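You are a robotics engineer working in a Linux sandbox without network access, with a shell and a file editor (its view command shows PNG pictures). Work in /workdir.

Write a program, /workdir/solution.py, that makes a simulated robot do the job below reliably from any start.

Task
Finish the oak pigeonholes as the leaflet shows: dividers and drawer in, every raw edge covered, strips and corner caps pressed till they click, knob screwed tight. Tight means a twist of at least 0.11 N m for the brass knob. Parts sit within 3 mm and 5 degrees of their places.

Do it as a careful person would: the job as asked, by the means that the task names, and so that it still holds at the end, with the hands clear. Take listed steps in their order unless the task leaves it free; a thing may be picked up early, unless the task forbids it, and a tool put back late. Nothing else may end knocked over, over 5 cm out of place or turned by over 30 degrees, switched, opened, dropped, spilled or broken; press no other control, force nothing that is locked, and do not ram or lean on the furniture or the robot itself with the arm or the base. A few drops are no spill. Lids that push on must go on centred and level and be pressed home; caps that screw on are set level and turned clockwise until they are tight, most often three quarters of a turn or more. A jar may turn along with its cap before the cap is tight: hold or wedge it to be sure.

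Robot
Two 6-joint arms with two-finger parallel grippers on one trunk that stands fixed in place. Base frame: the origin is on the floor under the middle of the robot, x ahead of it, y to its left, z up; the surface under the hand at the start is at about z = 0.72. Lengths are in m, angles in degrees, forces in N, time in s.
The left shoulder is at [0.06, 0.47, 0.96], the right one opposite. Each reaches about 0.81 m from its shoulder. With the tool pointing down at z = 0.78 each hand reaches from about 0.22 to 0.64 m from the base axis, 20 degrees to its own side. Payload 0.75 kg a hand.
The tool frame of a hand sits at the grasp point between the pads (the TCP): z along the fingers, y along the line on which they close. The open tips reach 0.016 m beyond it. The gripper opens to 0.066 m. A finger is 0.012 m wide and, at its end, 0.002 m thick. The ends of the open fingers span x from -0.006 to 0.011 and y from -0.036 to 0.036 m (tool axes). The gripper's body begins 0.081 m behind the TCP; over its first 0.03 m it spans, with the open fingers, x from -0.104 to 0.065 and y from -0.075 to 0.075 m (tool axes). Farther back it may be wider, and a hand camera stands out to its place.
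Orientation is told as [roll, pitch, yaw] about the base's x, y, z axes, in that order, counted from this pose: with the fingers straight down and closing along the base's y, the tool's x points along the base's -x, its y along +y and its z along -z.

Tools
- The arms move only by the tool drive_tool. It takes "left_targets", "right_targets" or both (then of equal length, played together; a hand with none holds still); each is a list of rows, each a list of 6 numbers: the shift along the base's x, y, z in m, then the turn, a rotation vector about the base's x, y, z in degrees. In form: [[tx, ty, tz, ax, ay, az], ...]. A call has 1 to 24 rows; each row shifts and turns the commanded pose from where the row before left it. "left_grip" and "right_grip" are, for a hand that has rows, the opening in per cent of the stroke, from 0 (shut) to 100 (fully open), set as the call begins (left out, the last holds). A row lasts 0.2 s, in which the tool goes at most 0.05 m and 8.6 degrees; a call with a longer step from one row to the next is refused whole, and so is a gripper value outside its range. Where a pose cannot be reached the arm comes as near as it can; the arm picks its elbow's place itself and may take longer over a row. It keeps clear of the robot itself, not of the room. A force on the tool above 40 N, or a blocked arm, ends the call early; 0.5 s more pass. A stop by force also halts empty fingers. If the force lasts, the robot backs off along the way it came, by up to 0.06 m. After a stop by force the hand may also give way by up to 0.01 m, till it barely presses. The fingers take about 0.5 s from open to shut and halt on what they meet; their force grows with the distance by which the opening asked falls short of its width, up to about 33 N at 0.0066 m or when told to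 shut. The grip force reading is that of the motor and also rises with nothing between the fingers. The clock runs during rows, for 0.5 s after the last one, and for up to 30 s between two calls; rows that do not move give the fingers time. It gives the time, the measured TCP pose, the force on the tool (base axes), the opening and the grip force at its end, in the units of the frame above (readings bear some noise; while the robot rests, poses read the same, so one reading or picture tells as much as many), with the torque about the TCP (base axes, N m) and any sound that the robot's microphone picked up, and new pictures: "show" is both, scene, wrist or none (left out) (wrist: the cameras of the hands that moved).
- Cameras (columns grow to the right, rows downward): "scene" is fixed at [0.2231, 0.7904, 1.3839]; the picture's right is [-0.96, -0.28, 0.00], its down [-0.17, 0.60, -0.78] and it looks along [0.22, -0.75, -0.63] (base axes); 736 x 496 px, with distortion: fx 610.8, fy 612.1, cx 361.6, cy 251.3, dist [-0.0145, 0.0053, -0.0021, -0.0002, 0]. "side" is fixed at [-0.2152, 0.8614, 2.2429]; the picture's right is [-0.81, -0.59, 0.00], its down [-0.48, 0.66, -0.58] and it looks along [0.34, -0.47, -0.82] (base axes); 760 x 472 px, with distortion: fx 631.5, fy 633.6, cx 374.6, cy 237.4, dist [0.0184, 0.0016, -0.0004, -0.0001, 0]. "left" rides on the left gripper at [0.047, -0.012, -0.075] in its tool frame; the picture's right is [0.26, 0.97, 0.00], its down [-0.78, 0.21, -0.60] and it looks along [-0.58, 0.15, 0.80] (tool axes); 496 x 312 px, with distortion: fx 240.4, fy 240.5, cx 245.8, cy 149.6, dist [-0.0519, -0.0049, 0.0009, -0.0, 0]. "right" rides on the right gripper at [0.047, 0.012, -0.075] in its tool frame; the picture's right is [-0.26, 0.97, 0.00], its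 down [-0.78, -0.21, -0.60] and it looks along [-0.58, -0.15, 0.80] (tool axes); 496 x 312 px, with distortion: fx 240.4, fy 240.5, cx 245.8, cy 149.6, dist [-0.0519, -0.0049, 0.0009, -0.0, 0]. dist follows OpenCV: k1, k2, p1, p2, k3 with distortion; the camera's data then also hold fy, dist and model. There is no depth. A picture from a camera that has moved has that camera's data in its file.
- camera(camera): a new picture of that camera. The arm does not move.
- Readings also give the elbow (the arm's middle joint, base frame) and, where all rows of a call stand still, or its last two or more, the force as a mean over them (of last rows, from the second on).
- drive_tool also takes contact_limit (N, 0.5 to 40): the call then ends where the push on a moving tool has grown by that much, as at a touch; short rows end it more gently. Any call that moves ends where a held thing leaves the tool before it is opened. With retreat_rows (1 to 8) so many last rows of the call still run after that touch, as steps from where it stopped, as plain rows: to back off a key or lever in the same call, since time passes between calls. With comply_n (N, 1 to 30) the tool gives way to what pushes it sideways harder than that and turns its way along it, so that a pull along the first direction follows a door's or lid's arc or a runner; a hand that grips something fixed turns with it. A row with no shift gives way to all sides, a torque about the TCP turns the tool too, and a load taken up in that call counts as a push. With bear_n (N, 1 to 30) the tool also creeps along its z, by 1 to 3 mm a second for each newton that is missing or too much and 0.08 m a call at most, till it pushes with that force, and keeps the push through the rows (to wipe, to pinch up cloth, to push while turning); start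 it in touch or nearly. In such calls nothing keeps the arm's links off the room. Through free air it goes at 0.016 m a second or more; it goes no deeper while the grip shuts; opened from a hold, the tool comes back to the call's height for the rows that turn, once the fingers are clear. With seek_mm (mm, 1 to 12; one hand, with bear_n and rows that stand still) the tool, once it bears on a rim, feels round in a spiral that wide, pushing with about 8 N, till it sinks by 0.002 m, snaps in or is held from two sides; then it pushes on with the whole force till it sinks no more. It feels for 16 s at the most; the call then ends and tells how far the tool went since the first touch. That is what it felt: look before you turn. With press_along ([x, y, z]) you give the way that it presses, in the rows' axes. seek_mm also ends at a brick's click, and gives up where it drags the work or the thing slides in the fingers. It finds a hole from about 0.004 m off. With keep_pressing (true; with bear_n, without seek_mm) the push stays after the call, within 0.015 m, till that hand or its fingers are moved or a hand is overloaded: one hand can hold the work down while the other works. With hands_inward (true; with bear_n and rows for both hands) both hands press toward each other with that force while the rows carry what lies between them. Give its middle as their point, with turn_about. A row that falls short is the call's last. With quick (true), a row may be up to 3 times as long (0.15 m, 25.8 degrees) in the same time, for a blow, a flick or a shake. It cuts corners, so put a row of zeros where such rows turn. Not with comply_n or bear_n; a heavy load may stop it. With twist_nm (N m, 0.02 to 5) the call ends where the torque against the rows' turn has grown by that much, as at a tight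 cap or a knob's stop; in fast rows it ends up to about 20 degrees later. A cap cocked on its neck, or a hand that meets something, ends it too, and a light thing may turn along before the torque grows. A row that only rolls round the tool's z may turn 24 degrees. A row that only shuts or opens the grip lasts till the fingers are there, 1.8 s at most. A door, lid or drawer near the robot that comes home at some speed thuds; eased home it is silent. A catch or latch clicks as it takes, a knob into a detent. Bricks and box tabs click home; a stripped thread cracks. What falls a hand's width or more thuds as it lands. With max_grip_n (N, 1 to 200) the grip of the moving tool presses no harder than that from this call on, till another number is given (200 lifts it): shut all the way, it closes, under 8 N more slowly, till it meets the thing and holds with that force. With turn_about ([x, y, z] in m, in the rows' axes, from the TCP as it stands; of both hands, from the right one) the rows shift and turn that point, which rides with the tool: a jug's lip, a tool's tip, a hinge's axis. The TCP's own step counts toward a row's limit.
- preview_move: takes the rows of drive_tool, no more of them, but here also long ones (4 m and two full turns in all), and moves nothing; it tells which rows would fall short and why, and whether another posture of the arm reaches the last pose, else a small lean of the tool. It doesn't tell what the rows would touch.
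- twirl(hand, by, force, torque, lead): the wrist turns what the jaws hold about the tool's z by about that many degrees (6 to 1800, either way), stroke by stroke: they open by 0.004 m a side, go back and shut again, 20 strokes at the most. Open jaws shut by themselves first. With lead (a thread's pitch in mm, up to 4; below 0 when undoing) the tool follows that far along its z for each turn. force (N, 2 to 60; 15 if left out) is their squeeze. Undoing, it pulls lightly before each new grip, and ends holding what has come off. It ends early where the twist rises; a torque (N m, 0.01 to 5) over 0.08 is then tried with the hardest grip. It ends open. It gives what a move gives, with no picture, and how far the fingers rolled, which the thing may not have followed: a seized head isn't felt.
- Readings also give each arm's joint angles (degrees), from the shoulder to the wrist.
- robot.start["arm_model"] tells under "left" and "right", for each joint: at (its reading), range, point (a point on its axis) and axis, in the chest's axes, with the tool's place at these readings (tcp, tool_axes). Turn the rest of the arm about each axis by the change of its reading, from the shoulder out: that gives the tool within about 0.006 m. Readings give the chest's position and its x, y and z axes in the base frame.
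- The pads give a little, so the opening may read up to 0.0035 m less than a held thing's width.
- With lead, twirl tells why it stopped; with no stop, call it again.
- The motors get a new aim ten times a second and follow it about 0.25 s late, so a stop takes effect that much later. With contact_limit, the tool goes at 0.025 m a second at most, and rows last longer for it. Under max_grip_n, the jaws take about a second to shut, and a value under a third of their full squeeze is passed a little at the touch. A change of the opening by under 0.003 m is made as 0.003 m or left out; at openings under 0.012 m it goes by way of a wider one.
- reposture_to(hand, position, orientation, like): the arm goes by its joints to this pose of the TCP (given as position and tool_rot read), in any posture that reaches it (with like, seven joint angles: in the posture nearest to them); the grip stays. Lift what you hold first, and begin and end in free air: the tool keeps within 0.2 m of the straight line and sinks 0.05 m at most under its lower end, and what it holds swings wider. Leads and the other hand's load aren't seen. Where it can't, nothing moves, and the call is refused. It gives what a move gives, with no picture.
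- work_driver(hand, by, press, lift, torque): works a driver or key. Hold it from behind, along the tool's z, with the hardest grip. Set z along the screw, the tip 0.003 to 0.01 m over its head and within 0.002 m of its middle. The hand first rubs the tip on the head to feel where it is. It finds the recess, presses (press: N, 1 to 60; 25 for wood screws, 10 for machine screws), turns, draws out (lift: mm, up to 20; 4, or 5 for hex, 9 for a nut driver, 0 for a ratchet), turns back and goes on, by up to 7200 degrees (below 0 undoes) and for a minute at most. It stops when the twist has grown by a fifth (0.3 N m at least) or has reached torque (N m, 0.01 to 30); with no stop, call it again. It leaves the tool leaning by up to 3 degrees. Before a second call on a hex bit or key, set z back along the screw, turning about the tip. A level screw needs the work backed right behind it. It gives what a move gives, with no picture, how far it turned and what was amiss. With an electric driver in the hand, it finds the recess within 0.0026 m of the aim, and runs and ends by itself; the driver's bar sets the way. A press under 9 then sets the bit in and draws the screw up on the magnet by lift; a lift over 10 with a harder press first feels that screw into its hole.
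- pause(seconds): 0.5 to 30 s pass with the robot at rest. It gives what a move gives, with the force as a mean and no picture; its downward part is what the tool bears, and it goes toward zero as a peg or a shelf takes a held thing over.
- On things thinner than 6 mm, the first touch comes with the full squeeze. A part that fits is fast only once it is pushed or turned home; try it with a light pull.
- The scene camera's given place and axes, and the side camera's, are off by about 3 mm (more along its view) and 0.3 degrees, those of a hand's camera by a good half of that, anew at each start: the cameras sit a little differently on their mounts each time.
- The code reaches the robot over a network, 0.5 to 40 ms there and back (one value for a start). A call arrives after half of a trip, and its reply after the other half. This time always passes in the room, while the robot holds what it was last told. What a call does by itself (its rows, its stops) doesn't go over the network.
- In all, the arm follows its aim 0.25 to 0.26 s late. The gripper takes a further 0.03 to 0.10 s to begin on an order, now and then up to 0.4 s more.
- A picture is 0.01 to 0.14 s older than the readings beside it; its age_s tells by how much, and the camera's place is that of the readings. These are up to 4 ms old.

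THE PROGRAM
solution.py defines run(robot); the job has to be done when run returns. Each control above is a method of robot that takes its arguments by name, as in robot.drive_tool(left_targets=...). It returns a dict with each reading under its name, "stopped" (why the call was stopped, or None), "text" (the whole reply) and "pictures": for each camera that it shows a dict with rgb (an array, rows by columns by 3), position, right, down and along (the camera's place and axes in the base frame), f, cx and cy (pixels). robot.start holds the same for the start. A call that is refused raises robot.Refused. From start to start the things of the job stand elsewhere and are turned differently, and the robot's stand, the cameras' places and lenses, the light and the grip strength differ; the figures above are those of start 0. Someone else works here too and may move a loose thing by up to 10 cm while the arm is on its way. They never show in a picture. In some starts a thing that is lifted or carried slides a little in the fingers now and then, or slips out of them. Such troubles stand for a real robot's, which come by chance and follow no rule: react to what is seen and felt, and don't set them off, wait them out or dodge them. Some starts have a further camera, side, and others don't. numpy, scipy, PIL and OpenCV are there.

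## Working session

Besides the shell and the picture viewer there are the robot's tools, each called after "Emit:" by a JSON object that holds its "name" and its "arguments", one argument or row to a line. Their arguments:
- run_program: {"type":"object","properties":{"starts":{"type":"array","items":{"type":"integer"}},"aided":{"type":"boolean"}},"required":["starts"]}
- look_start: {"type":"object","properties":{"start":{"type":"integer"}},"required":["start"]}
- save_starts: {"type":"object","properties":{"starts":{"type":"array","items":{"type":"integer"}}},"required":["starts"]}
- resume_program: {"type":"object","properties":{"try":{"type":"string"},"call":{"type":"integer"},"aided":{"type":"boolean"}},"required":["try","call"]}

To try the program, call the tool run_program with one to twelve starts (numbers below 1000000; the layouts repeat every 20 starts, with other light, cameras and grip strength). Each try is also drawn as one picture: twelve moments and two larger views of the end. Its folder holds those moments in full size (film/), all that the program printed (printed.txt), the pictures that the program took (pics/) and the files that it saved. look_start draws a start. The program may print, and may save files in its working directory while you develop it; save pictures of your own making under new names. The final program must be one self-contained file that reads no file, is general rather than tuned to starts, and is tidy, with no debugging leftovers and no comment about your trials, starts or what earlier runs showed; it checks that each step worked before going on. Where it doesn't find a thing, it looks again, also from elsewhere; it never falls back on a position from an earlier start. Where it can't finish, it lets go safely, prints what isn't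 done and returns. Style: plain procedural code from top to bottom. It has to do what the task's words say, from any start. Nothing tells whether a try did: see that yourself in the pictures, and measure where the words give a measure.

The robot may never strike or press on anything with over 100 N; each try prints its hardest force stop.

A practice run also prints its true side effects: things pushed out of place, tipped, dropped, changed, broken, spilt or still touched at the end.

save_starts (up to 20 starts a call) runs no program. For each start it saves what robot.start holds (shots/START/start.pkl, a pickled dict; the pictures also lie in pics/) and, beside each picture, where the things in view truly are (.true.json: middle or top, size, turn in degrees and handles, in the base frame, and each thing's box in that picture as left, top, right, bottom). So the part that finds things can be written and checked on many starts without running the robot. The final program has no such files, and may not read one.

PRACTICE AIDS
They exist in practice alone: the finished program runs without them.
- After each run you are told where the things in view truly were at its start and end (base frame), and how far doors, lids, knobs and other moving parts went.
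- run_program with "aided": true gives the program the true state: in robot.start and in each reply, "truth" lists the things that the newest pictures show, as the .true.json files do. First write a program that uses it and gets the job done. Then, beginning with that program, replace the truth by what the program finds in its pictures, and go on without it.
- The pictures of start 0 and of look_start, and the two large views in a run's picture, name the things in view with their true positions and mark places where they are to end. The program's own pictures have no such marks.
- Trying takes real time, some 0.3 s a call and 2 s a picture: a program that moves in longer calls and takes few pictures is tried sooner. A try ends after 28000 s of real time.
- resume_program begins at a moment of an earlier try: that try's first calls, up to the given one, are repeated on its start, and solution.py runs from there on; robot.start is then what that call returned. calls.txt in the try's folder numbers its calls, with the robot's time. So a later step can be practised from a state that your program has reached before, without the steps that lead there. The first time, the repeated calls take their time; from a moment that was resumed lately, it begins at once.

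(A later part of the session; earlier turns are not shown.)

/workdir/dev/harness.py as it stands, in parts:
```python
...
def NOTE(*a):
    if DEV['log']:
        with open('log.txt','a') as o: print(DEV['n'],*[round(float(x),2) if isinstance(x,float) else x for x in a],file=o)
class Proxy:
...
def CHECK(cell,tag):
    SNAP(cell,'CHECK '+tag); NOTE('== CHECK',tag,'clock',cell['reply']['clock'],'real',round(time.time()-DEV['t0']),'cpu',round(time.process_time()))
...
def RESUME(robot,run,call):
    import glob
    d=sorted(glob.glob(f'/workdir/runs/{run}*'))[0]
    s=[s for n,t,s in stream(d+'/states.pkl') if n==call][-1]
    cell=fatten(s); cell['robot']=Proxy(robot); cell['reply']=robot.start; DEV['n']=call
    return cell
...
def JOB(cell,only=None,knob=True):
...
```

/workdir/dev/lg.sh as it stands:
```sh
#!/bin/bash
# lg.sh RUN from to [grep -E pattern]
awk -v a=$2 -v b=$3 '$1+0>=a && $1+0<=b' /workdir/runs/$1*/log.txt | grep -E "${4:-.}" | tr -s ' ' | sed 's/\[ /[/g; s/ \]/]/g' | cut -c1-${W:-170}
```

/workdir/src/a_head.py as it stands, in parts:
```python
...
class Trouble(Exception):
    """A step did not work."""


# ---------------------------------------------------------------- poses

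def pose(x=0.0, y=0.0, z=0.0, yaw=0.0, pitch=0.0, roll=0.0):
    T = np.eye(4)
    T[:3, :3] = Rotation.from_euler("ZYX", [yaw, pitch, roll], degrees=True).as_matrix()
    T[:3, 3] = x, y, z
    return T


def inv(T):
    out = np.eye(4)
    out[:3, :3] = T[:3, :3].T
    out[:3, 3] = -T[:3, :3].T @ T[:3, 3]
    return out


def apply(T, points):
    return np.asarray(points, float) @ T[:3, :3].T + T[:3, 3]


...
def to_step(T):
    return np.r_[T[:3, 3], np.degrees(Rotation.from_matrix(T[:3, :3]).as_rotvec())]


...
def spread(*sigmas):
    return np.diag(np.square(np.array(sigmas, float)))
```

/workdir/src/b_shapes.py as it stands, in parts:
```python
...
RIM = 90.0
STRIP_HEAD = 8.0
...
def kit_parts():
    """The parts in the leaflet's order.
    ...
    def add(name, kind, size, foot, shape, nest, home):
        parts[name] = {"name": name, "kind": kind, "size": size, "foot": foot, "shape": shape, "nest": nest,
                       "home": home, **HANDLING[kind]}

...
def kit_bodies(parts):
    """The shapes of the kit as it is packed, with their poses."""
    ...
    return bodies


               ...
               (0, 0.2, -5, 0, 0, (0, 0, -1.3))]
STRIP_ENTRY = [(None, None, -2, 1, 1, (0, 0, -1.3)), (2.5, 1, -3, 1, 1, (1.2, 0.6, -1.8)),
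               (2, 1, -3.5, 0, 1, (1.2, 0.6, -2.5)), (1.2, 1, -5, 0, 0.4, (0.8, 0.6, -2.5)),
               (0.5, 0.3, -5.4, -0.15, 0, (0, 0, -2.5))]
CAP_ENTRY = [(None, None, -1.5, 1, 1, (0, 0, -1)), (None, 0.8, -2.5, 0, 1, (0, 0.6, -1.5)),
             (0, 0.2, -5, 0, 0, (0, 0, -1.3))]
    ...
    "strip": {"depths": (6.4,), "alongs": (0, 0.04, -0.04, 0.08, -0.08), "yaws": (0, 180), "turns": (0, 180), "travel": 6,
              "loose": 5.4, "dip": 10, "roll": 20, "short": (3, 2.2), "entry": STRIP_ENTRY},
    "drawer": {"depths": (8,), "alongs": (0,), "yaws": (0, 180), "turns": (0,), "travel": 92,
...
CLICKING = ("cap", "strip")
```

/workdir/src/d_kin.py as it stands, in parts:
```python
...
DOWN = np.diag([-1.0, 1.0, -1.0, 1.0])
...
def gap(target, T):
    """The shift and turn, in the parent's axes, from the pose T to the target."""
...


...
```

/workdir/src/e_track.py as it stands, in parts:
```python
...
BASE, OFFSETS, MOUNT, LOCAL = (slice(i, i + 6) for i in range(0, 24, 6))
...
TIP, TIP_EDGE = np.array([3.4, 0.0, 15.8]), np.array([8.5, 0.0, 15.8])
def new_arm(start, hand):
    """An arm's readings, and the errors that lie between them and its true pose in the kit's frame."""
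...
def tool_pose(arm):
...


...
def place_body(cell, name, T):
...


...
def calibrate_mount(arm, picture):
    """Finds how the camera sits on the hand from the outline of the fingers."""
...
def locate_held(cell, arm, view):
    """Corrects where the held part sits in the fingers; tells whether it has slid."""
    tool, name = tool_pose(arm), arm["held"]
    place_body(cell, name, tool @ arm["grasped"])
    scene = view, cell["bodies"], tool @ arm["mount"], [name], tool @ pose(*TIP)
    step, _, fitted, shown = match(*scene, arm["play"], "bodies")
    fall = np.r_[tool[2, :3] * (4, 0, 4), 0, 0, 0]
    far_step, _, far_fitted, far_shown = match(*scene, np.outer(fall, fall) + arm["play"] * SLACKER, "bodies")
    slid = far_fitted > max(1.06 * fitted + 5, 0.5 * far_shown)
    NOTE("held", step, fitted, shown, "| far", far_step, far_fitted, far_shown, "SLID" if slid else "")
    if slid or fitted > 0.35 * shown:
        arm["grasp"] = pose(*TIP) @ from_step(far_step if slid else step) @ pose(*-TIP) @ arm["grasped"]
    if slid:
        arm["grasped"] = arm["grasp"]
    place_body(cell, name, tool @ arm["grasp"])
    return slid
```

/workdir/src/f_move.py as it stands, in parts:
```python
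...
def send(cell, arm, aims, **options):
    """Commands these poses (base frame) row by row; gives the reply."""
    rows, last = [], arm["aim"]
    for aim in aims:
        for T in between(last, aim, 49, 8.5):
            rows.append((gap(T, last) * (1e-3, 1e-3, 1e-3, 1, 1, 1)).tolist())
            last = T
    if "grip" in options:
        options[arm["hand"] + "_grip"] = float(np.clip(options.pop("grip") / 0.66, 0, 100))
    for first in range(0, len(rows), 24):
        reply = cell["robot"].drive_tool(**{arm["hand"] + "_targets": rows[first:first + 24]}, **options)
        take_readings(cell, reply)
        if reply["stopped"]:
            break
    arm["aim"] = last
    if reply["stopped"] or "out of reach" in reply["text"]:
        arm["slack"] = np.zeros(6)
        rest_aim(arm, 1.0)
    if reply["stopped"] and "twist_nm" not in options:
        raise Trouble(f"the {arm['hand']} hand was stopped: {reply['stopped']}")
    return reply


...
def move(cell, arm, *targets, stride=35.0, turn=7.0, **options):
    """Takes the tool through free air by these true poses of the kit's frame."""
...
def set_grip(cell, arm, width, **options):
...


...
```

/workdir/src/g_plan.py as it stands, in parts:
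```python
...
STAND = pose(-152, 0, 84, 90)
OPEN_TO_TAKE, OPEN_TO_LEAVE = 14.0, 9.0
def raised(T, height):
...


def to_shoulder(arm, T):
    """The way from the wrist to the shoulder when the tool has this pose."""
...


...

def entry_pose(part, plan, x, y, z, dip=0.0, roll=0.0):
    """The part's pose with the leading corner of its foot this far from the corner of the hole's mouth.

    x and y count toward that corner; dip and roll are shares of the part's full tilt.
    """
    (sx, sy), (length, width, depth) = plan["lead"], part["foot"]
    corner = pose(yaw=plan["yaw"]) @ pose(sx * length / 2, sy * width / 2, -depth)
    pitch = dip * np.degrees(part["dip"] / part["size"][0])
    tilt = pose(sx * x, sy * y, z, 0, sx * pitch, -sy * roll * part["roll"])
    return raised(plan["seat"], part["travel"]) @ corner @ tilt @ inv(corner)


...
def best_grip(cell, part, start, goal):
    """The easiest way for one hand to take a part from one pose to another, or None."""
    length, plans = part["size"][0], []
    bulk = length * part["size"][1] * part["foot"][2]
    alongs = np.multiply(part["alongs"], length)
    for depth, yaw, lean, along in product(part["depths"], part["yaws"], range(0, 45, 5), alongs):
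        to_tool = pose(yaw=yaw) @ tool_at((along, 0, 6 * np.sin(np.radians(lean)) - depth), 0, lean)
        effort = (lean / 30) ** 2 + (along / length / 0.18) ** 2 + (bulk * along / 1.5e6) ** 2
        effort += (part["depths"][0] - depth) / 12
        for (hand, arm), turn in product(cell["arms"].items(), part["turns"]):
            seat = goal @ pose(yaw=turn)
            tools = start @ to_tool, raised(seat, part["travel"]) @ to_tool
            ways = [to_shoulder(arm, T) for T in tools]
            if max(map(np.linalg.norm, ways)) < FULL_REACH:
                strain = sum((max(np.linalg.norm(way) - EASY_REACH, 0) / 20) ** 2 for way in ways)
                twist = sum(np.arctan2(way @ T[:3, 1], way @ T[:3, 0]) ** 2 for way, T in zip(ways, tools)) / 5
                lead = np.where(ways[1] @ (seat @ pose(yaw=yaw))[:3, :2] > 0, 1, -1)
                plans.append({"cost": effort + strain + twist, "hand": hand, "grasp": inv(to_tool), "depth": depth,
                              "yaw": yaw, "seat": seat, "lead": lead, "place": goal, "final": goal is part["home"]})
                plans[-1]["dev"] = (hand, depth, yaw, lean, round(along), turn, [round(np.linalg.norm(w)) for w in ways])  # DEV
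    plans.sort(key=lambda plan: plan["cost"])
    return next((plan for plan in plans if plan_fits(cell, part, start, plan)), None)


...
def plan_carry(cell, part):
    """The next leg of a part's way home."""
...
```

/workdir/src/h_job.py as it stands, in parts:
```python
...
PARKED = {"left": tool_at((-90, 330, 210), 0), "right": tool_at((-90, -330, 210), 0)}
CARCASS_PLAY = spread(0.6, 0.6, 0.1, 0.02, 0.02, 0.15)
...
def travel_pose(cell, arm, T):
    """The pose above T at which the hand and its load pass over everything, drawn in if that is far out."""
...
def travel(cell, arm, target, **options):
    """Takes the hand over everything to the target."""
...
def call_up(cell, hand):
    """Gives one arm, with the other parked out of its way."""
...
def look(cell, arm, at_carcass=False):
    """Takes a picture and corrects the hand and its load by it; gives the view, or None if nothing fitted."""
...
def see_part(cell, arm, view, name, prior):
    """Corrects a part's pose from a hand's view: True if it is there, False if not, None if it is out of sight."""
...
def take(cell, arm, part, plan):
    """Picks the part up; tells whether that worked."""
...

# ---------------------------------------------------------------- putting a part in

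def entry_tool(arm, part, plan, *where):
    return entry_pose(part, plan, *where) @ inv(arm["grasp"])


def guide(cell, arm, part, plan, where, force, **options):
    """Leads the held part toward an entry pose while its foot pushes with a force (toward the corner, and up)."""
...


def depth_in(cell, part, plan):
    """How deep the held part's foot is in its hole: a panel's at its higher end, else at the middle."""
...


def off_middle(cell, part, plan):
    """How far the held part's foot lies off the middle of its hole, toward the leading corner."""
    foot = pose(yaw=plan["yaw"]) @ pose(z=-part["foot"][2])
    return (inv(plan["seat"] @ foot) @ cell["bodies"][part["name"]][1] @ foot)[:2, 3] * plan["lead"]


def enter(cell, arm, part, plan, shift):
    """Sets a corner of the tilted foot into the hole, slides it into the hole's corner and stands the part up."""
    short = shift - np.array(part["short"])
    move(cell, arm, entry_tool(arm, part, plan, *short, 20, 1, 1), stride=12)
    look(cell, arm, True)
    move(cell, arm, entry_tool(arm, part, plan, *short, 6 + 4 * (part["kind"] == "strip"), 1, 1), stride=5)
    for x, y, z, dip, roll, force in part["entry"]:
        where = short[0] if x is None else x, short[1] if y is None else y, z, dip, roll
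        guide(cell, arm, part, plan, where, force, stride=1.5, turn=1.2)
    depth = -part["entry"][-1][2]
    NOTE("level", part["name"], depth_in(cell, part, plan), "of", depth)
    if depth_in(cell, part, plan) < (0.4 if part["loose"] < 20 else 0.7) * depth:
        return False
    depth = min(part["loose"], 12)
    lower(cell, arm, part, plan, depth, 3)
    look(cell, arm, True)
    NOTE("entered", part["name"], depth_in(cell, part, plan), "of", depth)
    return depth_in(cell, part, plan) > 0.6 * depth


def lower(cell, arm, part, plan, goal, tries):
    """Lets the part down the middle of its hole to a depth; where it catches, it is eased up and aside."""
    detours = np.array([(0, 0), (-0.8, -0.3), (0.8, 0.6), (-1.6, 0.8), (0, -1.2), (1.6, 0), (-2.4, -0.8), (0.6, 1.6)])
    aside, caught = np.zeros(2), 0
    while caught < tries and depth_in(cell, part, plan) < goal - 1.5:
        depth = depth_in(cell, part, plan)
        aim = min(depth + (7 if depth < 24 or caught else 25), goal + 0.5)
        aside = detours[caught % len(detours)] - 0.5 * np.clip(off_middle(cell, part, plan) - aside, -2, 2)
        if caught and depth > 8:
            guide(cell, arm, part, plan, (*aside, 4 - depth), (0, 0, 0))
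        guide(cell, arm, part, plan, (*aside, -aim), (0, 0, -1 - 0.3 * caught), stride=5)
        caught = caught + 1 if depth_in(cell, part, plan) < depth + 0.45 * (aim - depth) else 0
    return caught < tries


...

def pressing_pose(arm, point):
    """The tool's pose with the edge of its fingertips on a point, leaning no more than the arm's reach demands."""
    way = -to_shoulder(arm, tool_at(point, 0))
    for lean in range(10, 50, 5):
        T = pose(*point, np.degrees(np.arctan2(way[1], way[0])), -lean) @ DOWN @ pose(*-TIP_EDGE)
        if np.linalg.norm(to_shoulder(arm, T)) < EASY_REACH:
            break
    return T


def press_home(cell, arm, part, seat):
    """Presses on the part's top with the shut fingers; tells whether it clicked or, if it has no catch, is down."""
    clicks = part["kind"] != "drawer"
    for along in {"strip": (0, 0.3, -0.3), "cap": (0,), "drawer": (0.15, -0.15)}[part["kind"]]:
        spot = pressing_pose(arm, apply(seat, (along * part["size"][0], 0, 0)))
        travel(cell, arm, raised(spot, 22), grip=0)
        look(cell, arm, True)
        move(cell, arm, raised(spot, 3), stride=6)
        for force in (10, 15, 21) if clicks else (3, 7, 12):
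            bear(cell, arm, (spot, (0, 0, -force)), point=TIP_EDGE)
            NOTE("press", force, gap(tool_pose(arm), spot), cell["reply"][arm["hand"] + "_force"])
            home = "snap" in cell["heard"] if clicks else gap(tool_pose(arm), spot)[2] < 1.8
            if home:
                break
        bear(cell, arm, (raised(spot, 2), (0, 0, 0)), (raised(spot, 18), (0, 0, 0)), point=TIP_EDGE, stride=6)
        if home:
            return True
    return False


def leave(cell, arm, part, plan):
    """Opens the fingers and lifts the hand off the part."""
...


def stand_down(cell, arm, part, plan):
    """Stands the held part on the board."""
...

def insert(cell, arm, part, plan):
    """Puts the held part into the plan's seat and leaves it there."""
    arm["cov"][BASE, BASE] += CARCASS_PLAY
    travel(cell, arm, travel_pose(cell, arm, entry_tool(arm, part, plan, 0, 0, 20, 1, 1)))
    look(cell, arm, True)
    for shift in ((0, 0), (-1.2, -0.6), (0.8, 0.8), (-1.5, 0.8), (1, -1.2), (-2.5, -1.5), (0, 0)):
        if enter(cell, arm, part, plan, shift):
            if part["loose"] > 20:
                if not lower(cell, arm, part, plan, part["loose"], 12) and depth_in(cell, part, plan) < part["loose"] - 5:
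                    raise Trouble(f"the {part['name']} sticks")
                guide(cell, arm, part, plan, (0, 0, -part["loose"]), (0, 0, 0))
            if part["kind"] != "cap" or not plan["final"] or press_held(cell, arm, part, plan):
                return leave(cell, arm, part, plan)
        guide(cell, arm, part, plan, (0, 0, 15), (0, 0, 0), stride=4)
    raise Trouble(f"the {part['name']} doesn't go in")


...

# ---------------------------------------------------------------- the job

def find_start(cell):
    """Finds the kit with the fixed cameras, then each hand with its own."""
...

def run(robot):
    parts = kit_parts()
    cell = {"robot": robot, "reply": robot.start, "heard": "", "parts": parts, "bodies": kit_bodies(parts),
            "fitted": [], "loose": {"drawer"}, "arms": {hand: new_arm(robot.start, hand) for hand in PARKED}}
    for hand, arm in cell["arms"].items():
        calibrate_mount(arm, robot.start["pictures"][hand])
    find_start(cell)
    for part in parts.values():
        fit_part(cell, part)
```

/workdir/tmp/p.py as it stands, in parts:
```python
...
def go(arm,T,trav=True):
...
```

```bash
cd /workdir; python3 - <<'E'
def sub(p,*pairs):
    s=open(p).read()
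    for a,b in zip(pairs[::2],pairs[1::2]):
        assert s.count(a)==1,(p,a,s.count(a)); s=s.replace(a,b)
    open(p,'w').write(s)
sub('src/a_head.py','''    """A step did not work."""
''','''    """A step did not work."""


class Slipped(Trouble):
    """The part has left the fingers."""
''')
sub('src/e_track.py','far_fitted > max(1.06 * fitted + 5, 0.5 * far_shown)','far_fitted > max(fitted + 22, 0.5 * far_shown)')
sub('src/f_move.py','''    if reply["stopped"] and "twist_nm" not in options:
''','''    if reply["stopped"] and "left the tool" in reply["stopped"] and arm["held"]:
        raise Slipped(f"the {arm['held']} slipped out of the {arm['hand']} hand")
    if reply["stopped"] and "twist_nm" not in options:
''')
s=open('src/b_shapes.py').read()
a=s.index('STRIP_ENTRY = '); b=s.index('CAP_ENTRY = ')
s=s[:a]+'''STRIP_ENTRY = [(None, None, -2, 1, 1, (0, 0, -2)), (None, 1, -3.8, 1, 1, (0, 1, -3)),
               (None, 0.5, -5.6, 1, 0, (0, 0.6, -3)), (None, -1.2, -5.6, 1, 0, (0, -0.8, -3)),
               (2, 0.3, -5.6, 0.8, 0, (1.4, 0, -3)), (1.5, 0, -5.4, 0, 0, (1.2, 0, -3))]
'''+s[b:]
open('src/b_shapes.py','w').write(s)
sub('src/b_shapes.py','"dip": 10, "roll": 20, "short": (3, 2.2)','"dip": 9, "roll": 20, "short": (7, 2.2)')
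sub('src/g_plan.py','''                lead = np.where(ways[1] @ (seat @ pose(yaw=yaw))[:3, :2] > 0, 1, -1)
''','''                lead = np.where(ways[1] @ (seat @ pose(yaw=yaw))[:3, :2] > 0, 1, -1)
                lead[0] *= -1 if part["kind"] == "strip" else 1
''','''def entry_pose(part, plan, x, y, z, dip=0.0, roll=0.0):''','''def entry_pose(part, plan, x, y, z, dip=0.0, roll=0.0, skew=0.0):''',
'''dip and roll are shares of the part's full tilt.
''','''dip and roll are shares of the part's full tilt; skew is a turn in degrees.
''','''    return raised(plan["seat"], part["travel"]) @ corner''','''    return raised(plan["seat"], part["travel"]) @ pose(yaw=skew) @ corner''')
s=open('src/h_job.py').read()
a=s.index('def off_middle'); b=s.index('def pressing_pose')
s=s[:a]+'''def off_middle(cell, part, plan):
    """How far the held part's foot lies off the middle of its hole, toward the leading corner, and its skew."""
    foot = pose(z=-part["foot"][2], yaw=plan["yaw"])
    off = to_step(inv(plan["seat"] @ foot) @ cell["bodies"][part["name"]][1] @ foot)
    return np.r_[off[:2] * plan["lead"], off[5]]


def enter(cell, arm, part, plan, shift):
    """Sets a corner of the tilted foot into the hole, slides it into the hole's corner and stands the part up."""
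    short = shift - np.array(part["short"])
    move(cell, arm, entry_tool(arm, part, plan, *short, 20, 1, 1), stride=12)
    look(cell, arm, True)
    move(cell, arm, entry_tool(arm, part, plan, *short, 6 + 4 * (part["kind"] == "strip"), 1, 1), stride=5)
    for x, y, z, dip, roll, force in part["entry"]:
        where = short[0] if x is None else x, short[1] if y is None else y, z, dip, roll
        guide(cell, arm, part, plan, where, force, stride=1.5, turn=1.2)
    if part["kind"] == "strip":
        return rock_in(cell, arm, part, plan)
    depth = -part["entry"][-1][2]
    NOTE("level", part["name"], depth_in(cell, part, plan), "of", depth)
    if depth_in(cell, part, plan) < (0.4 if part["loose"] < 20 else 0.7) * depth:
        return False
    depth = min(part["loose"], 11)
    lower(cell, arm, part, plan, depth, 3)
    look(cell, arm, True)
    NOTE("entered", part["name"], depth_in(cell, part, plan), "of", depth)
    return depth_in(cell, part, plan) > 0.6 * depth


def rock_in(cell, arm, part, plan):
    """Rocks the held strip across its slot, so that it drops in; tells whether the slot holds it from both sides."""
    for _ in range(3):
        play = 0.0
        for side in (1, -1):
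            guide(cell, arm, part, plan, (1, 2.3 * side, -part["loose"]), (0.8, 1.2 * side, -3), stride=1.5)
            play += side * off_middle(cell, part, plan)[1]
        NOTE("rocked", part["name"], play, off_middle(cell, part, plan), depth_in(cell, part, plan))
        if play < 2.8 and depth_in(cell, part, plan) > 3.2:
            guide(cell, arm, part, plan, (0, 0, -part["loose"]), (0, 0, -2))
            return True
    return False


def lower(cell, arm, part, plan, goal, tries):
    """Lets the part down the middle of its hole to a depth; where it catches, it is eased up and aside."""
    aside, caught, side = np.zeros(3), 0, 1
    while caught < tries and depth_in(cell, part, plan) < goal - 1.5:
        depth, off = depth_in(cell, part, plan), off_middle(cell, part, plan)
        aim = min(depth + (6 if depth < 24 or caught else 25), goal + 0.5)
        side = -np.sign(off[1]) if caught == 1 else side
        detour = np.multiply(DETOURS[caught % len(DETOURS)], (1, side, 1)) * min(part["size"][1] / 16, part["loose"] / 12, 1)
        aside = detour - 0.6 * np.clip(off - aside, (-2, -2, -0.5), (2, 2, 0.5)) * (1, 1, part["loose"] > 20)
        if caught and depth > 12:
            guide(cell, arm, part, plan, (*aside[:2], -max(depth - 4, 11), 0, 0, aside[2]), (0, 0, 1.5))
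        push = 1 if depth < 9 else 2 * (caught > 2 and depth > 24)
        guide(cell, arm, part, plan, (*aside[:2], -aim, 0, 0, aside[2]), (0, 0, -push), stride=5)
        caught = caught + 1 if depth_in(cell, part, plan) < depth + 0.4 * (aim - depth) else 0
    return caught < tries


def press_held(cell, arm, part, plan):
    """Presses the held part harder and harder until it clicks; tells whether it is well down in its hole."""
    for force in (8, 12, 16) if part["kind"] == "cap" else (9, 14, 20):
        if "snap" not in cell["heard"]:
            guide(cell, arm, part, plan, (0, 0, -part["travel"]), (0, 0, -force))
    down = "snap" in cell["heard"] or depth_in(cell, part, plan) > part["travel"] - 2.5
    NOTE("pressed", part["name"], force, cell["heard"], off_middle(cell, part, plan), depth_in(cell, part, plan))
    guide(cell, arm, part, plan, (0, 0, -part["travel"]), (0, 0, 0))
    return down


'''+s[b:]
a=s.index('def insert('); b=s.index('# ---------------------------------------------------------------- the job')
s=s[:a]+'''def seat_held(cell, arm, part, plan):
    """Takes the part that has entered its hole as far down as it is to go; tells whether it may be let go."""
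    if part["loose"] > 20:
        if not lower(cell, arm, part, plan, part["loose"], 20) and depth_in(cell, part, plan) < part["loose"] - 5:
            raise Trouble(f"the {part['name']} sticks")
        for push in (2, 0) if part["kind"] == "divider" else (0,):
            guide(cell, arm, part, plan, (0, 0, -part["loose"]), (0, 0, -push))
    elif part["kind"] in CLICKING and plan["final"]:
        return press_held(cell, arm, part, plan) or part["kind"] == "strip"
    elif part["kind"] == "cap":
        guide(cell, arm, part, plan, (0, 0, -4.5), (0, 0, 0))
    return True


def insert(cell, arm, part, plan):
    """Puts the held part into the plan's seat and leaves it there."""
    arm["cov"][BASE, BASE] += CARCASS_PLAY
    travel(cell, arm, travel_pose(cell, arm, entry_tool(arm, part, plan, 0, 0, 20, 1, 1)))
    look(cell, arm, True)
    for shift in SHIFTS:
        if enter(cell, arm, part, plan, shift) and seat_held(cell, arm, part, plan):
            return leave(cell, arm, part, plan)
        guide(cell, arm, part, plan, (0, 0, 15), (0, 0, 0), stride=4)
    raise Trouble(f"the {part['name']} doesn't go in")


def carry(cell, arm, part, plan):
    """Takes the part to the plan's seat; tells whether it got there."""
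    name, start = part["name"], cell["bodies"][part["name"]][1]
    try:
        if not take(cell, arm, part, plan):
            return False
        cell["heard"] = ""
        (stand_down if plan["place"] is STAND else insert)(cell, arm, part, plan)
    except Slipped as trouble:
        print(trouble)
        arm["held"] = None
        place_body(cell, name, start)
        cell["loose"].add(name)
        return False
    return True


def fit_part(cell, part):
    """Takes a part home, by way of the other hand where one doesn't reach."""
    name = part["name"]
    for _ in range(8):
        plan = plan_carry(cell, part)
        NOTE("PLAN", name, plan["dev"], plan["final"])
        arm = call_up(cell, plan["hand"])
        if not carry(cell, arm, part, plan):
            continue
        home = plan["final"] and part["kind"] in ("divider", "knob")
        if part["kind"] in CLICKING and "snap" in cell["heard"]:
            twin = next(other for other in cell["parts"].values() if other["home"] is plan["place"])
            twin["home"], part["home"], home = part["home"], twin["home"], True
        if home or plan["final"] and press_home(cell, arm, part, plan["seat"]):
            place_body(cell, name, plan["seat"])
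            cell["fitted"].append(name)
            return
        CHECK(cell, "staged " + name)
    raise Trouble(f"the {name} doesn't get home")


# ---------------------------------------------------------------- the knob

STROKE, KNOB_OPENING = 176.0, 38.0
FREE_TURN = 5.75 * 360
TIGHT_READING = 0.25


def roll(cell, arm, angle, pace, sink=0.0, **options):
    """Turns the last joint alone, with the aim lowered by some mm meanwhile; gives the angle turned and the reply."""
    start, before = arm["aim"], arm["joints"][5]
    aims = [raised(start, -sink) @ pose(yaw=yaw) for yaw in np.linspace(0, angle, int(np.ceil(abs(angle) / pace)) + 1)]
    reply = send(cell, arm, aims + [start @ pose(yaw=angle)], **options)
    return abs(arm["joints"][5] - before), reply


def nip_up(cell, arm):
    """Turns the gripped knob degree by degree; tells whether the twist rose to that of a tight knob."""
    for _ in range(30):
        twist = roll(cell, arm, 1.0, 1.0)[1][arm["hand"] + "_ft_torque"][2]
        NOTE("nip", arm["joints"][5], twist, cell["heard"])
        if twist > TIGHT_READING:
            return True
    return False


def tighten_knob(cell):
    """Turns the knob clockwise stroke by stroke, slowly toward the end of its thread, until it is tight."""
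    home = cell["parts"]["knob"]["home"]

    def tool(yaw, height):
        return pose(*home[:2, 3], RIM + STRIP_HEAD + height, yaw) @ DOWN @ pose(z=-TIP[2])

    arm = call_up(cell, min(cell["arms"], key=lambda hand: np.linalg.norm(to_shoulder(cell["arms"][hand], home @ DOWN))))
    ahead = np.degrees(np.arctan2(*-to_shoulder(arm, tool(0, 0))[1::-1]))
    travel(cell, arm, tool(ahead, 45), grip=KNOB_OPENING + 8)
    look(cell, arm, True)
    move(cell, arm, tool(ahead + STROKE / 2, 45))
    total, tight = 0.0, False
    for _ in range(26):
        start = tool(ahead + STROKE / 2, max(12 - total / 600, 8.5))
        look(cell, arm, True)
        for _ in range(3):
            if np.any(np.abs(gap(start, tool_pose(arm))[:3]) > (1.3, 1.3, 3)):
                move(cell, arm, start, stride=8)
        set_grip(cell, arm, 0)
        NOTE("knob gripped", total, arm["width"], gap(tool_pose(arm), start), cell["reply"][arm["hand"] + "_ft_torque"])
        if arm["width"] < 20:
            raise Trouble("the knob is not on the drawer")
        before, free = arm["joints"][5], FREE_TURN - total
        angle, pace, twist = (min(free, STROKE), 8, 0.15) if free > 20 else (STROKE - 30, 2, 0.08)
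        turned, reply = roll(cell, arm, angle, pace, 3.0, twist_nm=twist)
        NOTE("knob turned", turned, arm["width"], gap(tool_pose(arm), start), cell["reply"][arm["hand"] + "_ft_torque"], reply["stopped"], cell["heard"])
        total += turned
        tight = bool(reply["stopped"]) and nip_up(cell, arm)
        set_grip(cell, arm, KNOB_OPENING)
        if tight:
            break
        roll(cell, arm, -abs(arm["joints"][5] - before), 8)
    move(cell, arm, raised(tool_pose(arm), 40), stride=10)
    move(cell, arm, tool(ahead, 45))
    view = look(cell, arm, True)
    if view:
        see_part(cell, arm, view, "knob", spread(0.6, 0.6, 3, 0.5, 0.5, 0.5))
    if not tight or cell["bodies"]["knob"][1][2, 3] > home[2, 3] + 4.5:
        raise Trouble("the knob doesn't screw down tight")


'''+s[b:]
s=s.replace('''# ---------------------------------------------------------------- putting a part in
''','''# ---------------------------------------------------------------- putting a part in

SHIFTS = [(0, 0), (-1.2, -0.6), (0.8, 0.8), (-1.5, 0.8), (1, -1.2), (-2.5, -1.5), (0, 0), (-1, 1.5), (-3, 0)]
DETOURS = [(0, 0, 0), (0, 1.4, 0), (0, -1.4, 0), (0, 2.4, 0), (0, -2.4, 0), (-0.8, 0.7, 0.4), (0.8, -0.7, -0.4),
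           (0.8, 0.7, -0.4), (-0.8, -0.7, 0.4), (1.6, 1.6, 0.3), (-1.6, -1.6, -0.3)]

''')
s=s.replace('''    for along in {"strip": (0, 0.3, -0.3)''','''    for along in {"strip": (0, 0.3, -0.3)''').replace('for force in (10, 15, 21) if clicks','for force in (10, 15, 21, 27) if clicks')
a=s.index('def run(robot)')
s=s[:a]+'''def let_go(cell, arm):
    """Frees a hand: a part that isn't in a hole is first set down on the board."""
    if arm["held"]:
        part = cell["parts"][arm["held"]]
        if apply(tool_pose(arm) @ arm["grasp"], (0, 0, -part["foot"][2]))[2] > RIM + 2:
            seats = (pose(*STAND[:2, 3], part["foot"][2], yaw) for yaw in (90, -90))
            seat = min(seats, key=lambda T: np.linalg.norm(to_shoulder(arm, T @ inv(arm["grasp"]))))
            return stand_down(cell, arm, part, {"seat": seat, "depth": part["depths"][0]})
    arm["held"] = None
    set_grip(cell, arm, arm["width"] + OPEN_TO_LEAVE)


def run(robot):
    parts = kit_parts()
    cell = {"robot": robot, "reply": robot.start, "heard": "", "parts": parts, "bodies": kit_bodies(parts),
            "fitted": [], "loose": {"drawer"}, "arms": {hand: new_arm(robot.start, hand) for hand in PARKED}}
    for hand, arm in cell["arms"].items():
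        calibrate_mount(arm, robot.start["pictures"][hand])
    try:
        find_start(cell)
    except (Trouble, robot.Refused) as trouble:
        print(f"Nothing is done: {trouble}.")
        return
    try:
        for part in parts.values():
            fit_part(cell, part)
            CHECK(cell, part["name"])
        tighten_knob(cell)
        print("The pigeonholes are finished.")
    except (Trouble, robot.Refused) as trouble:
        missing = [name for name in parts if name not in cell["fitted"]]
        print(f"Stopped: {trouble}. Not done: {', '.join(missing + ['tightening the knob'])}.")
        CHECK(cell, "failed")
    for hand, arm in cell["arms"].items():
        try:
            let_go(cell, arm)
            travel(cell, arm, PARKED[hand])
        except (Trouble, robot.Refused) as trouble:
            print(f"The {hand} hand isn't clear: {trouble}.")
'''
open('src/h_job.py','w').write(s)
E
cat > tmp/j1.py <<'E'
job=run
def run(robot):
    job(Proxy(robot))
E
cat > tmp/k4.py <<'E'
def run(robot):
    cell=RESUME(robot,'021_start31',432)
    JOB(cell,only=['left upright strip','right upright strip','left divider strip'],knob=False)
E
python3 tmp/p.py | cut -c1-100 | tail -14; python3 dev/mk.py tmp/k4.py
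```

```text
near left cap          0.19 ('left', 7.7, 0, 0, 0, 270, [358, 462]) [-102.    142.45] ['3/4/71', '3/
far strip              4.62 ('right', 6.4, 0, 40, -21, 0, [315, 579]) [102.   0.] ['3/11/51', '3/11/
near strip             0.13 ('right', 6.4, 0, 0, 0, 0, [464, 551]) [-102.    0.] ['3/4/71', '3/12/31
left wall strip        6.06 ('right', 6.4, 0, 35, -7, 0, [273, 571]) [ 0.  47.5] ['3/4/71', '3/12/25
left wall strip        0.6 ('left', 6.4, 0, 15, 0, 0, [560, 491]) [  0.   142.45] ['3/16/57', '3/12/
left upright strip     2.43 ('right', 6.4, 0, 35, -7, 0, [250, 571]) [ 0.  47.5] ['3/10/59', '3/10/2
right upright strip    0.27 ('right', 6.4, 0, 10, 0, 0, [318, 550]) [  0.  -47.5] ['3/4/71', '3/15/3
right wall strip       0.09 ('right', 6.4, 0, 0, 0, 0, [346, 513]) [   0.   -142.45] ['3/4/71', '3/1
left divider strip     4.05 ('right', 6.4, 0, 10, -3, 0, [497, 559]) [-32.   0.] ['3/4/71', '3/9/56'
left divider strip     0.71 ('left', 6.4, 180, 20, 0, 0, [555, 538]) [32.   94.95] ['3/17/65', '3/17
middle divider strip   0.32 ('right', 6.4, 0, 10, -3, 0, [484, 559]) [-32.   0.] ['3/11/59', '3/9/57
right divider strip    0.19 ('right', 6.4, 0, 5, 0, 0, [497, 555]) [ 32.   -94.95] ['3/4/71', '3/15/
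drawer                 0.62 ('left', 8, 0, 20, 0, 0, [412, 553]) [-66.   0.] ['3/11/64', '3/8/45', '
knob                   0.26 ('left', 9, 315, 15, 0, 0, [335, 544]) [-66.   0.] ['3/4/71', '3/10/37',
```

Emit:
{"name": "resume_program", "arguments": {
  "try": "021_start31",
  "call": 432
}}

```text
start 31: the program ran to its end; ended at 940 s after 124 calls; force stops 0; side effects: none; picture: runs/028_start31/film.png
truly, at the start (base frame, m): upright divider middle [0.503, 0.375, 0.768], turned -90.0 degrees; upright divider middle [0.503, 0.325, 0.768], turned -90.0 degrees; short divider middle [0.558, 0.275, 0.768], turned 0.0 degrees; short divider middle [0.448, 0.275, 0.768], turned 0.0 degrees; short divider middle [0.558, 0.225, 0.768], turned 0.0 degrees; little drawer middle [0.443, 0.21, 0.784], turned 0.0 degrees; corner cap middle [0.338, 0.375, 0.739], turned -90.0 degrees; corner cap middle [0.338, 0.333, 0.739], turned -90.0 degrees; corner cap middle [0.338, 0.291, 0.739], turned -90.0 degrees; corner cap middle [0.338, 0.249, 0.739], turned -90.0 degrees; long edge strip middle [0.448, -0.22, 0.747], turned 0.0 degrees; medium edge strip middle [0.398, -0.298, 0.747], turned -90.0 degrees; medium edge strip middle [0.398, -0.376, 0.747], turned -90.0 degrees; long edge strip middle [0.448, -0.259, 0.747], turned 0.0 degrees; medium edge strip middle [0.398, -0.337, 0.747], turned -90.0 degrees; medium edge strip middle [0.398, -0.415, 0.747], turned -90.0 degrees
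truly, at the end (base frame, m): upright divider middle [0.452, 0.032, 0.786], turned -90.0 degrees; upright divider middle [0.452, -0.063, 0.786], turned 90.0 degrees; short divider middle [0.42, -0.016, 0.786], turned -90.0 degrees; short divider middle [0.484, 0.079, 0.786], turned 90.0 degrees; short divider middle [0.484, -0.11, 0.786], turned -90.0 degrees; little drawer middle [0.443, 0.21, 0.784], turned 0.0 degrees; corner cap middle [0.554, -0.158, 0.829], turned 90.0 degrees; corner cap middle [0.35, -0.157, 0.829], turned 180.0 degrees; corner cap middle [0.554, 0.127, 0.829], turned -90.0 degrees; corner cap middle [0.35, 0.128, 0.829], turned -180.0 degrees; long edge strip middle [0.35, -0.015, 0.829], turned 90.0 degrees; medium edge strip middle [0.452, 0.128, 0.829], turned -90.0 degrees; medium edge strip middle [0.452, -0.063, 0.829], turned -90.0 degrees; long edge strip middle [0.554, -0.015, 0.829], turned 90.0 degrees; medium edge strip middle [0.452, 0.032, 0.829], turned -90.0 degrees; medium edge strip middle [0.398, -0.415, 0.747], turned -90.0 degrees
```

```bash
cd /workdir; W=190 dev/lg.sh 028 0 999 "PLAN|rocked|press|\*\*\*|CHECK|grip|SLID|FAIL" | sed 's/\. / /g; s/\.\]/]/g'
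```

```text
432 PLAN left upright strip ('right', 6.4, 0, 35, -7, 0, [250, 568]) True
441 grip left upright strip 15.0 [0.05 1.61 -1.11 -0.06 -0.21 0.38]
455 rocked left upright strip 1.55 [3.77 -0.35 -0.4] 6.82
459 pressed left upright strip 20 [2.58 0.72 -0.32] 7.08
466 *** drive_tool ['heard: snap']
466 press 10 [0.05 0.31 -0.27 -0.13 -0.23 0.28] [2.1, 2.3, 15.9]
467 == CHECK left upright strip clock 798.4 real 64 cpu 2
467 PLAN right upright strip ('right', 6.4, 0, 10, 0, 0, [320, 549]) True
475 grip right upright strip 15.0 [0.23 1.6 -0.03 0.29 -0.22 -0.06]
489 rocked right upright strip 1.77 [2.66 -0.95 -0.34] 7.37
493 pressed right upright strip 20 [2.73 0.83 -0.54] 7.75
500 *** drive_tool ['heard: snap']
500 press 10 [-0.19 0.37 -0.63 -0.12 -0.16 -0.05] [0.0, -0.3, 14.8]
501 == CHECK right upright strip clock 850.4 real 117 cpu 5
501 PLAN left divider strip ('right', 6.4, 0, 10, 0, 0, [500, 559]) False
509 grip left divider strip 10.9 [0.83 -0.17 -0.55 -0.1 -0.08 -0.14]
523 rocked left divider strip 1.74 [1.62 -1 0.23] 6.42
526 == CHECK staged left divider strip clock 891.2 real 163 cpu 6
526 PLAN left divider strip ('left', 6.4, 180, 20, 0, 0, [560, 544]) True
535 grip left divider strip 10.9 [0.39 1.49 -0.3 0.44 -0.11 -0.08]
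549 rocked left divider strip 1.87 [1.49 -1.48 -0.06] 5.46
553 *** drive_tool ['heard: snap']
553 pressed left divider strip 20 snap [0.36 -0.01 -0.3] 7.33
556 == CHECK left divider strip clock 939.6 real 218 cpu 10
```

```bash
cd /workdir; ls; ls src dev tmp | head -120; wc -l src/*.py; cat dev/mk.py; cat tmp/j1.py
```

```text
dev
old
pics
runs
shots
solution.py
src
start0
tmp
dev:
__pycache__
ba.py
base.py
common.py
harness.py
kitp.py
lg.sh
lib0.py
mk.py
mont.py
view.py

src:
a_head.py
b_paint.py
b_shapes.py
c_vision.py
c_wsearch.py
d_kin.py
e_track.py
f_move.py
g_plan.py
h_job.py

tmp:
a.py
b.py
ba.pkl
bench.py
c.py
cams.pkl
d.py
e.py
e1.py
e2.py
e3.py
e4.py
e5.py
e6.py
e7.py
e8.py
f.py
g.py
h.py
i.py
j1.py
j2.py
j3.py
k1.py
k2.py
k3.py
k4.py
l1.png
l2.png
m.png
m0.png
m1.png
m12.png
m16.png
m2.png
m3.png
m4.png
m8.png
p.py
q.py
r.png
r2.py
r3.py
reach.py
show.py
v.py
z.png
   67 src/a_head.py
   65 src/b_paint.py
  146 src/b_shapes.py
  237 src/c_vision.py
   67 src/c_wsearch.py
   76 src/d_kin.py
  152 src/e_track.py
  116 src/f_move.py
  113 src/g_plan.py
  499 src/h_job.py
 1538 total
import sys,glob
src=''.join(open(f).read() for f in sorted(glob.glob('/workdir/src/*.py')))
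src=src.replace('COUNT(length)','int(length / 1.5) + 1')
open('/workdir/solution.py','w').write(src+'\n\n'+open('/workdir/dev/harness.py').read()+'\n\n'+open(sys.argv[1]).read())
job=run
def run(robot):
    job(Proxy(robot))
```

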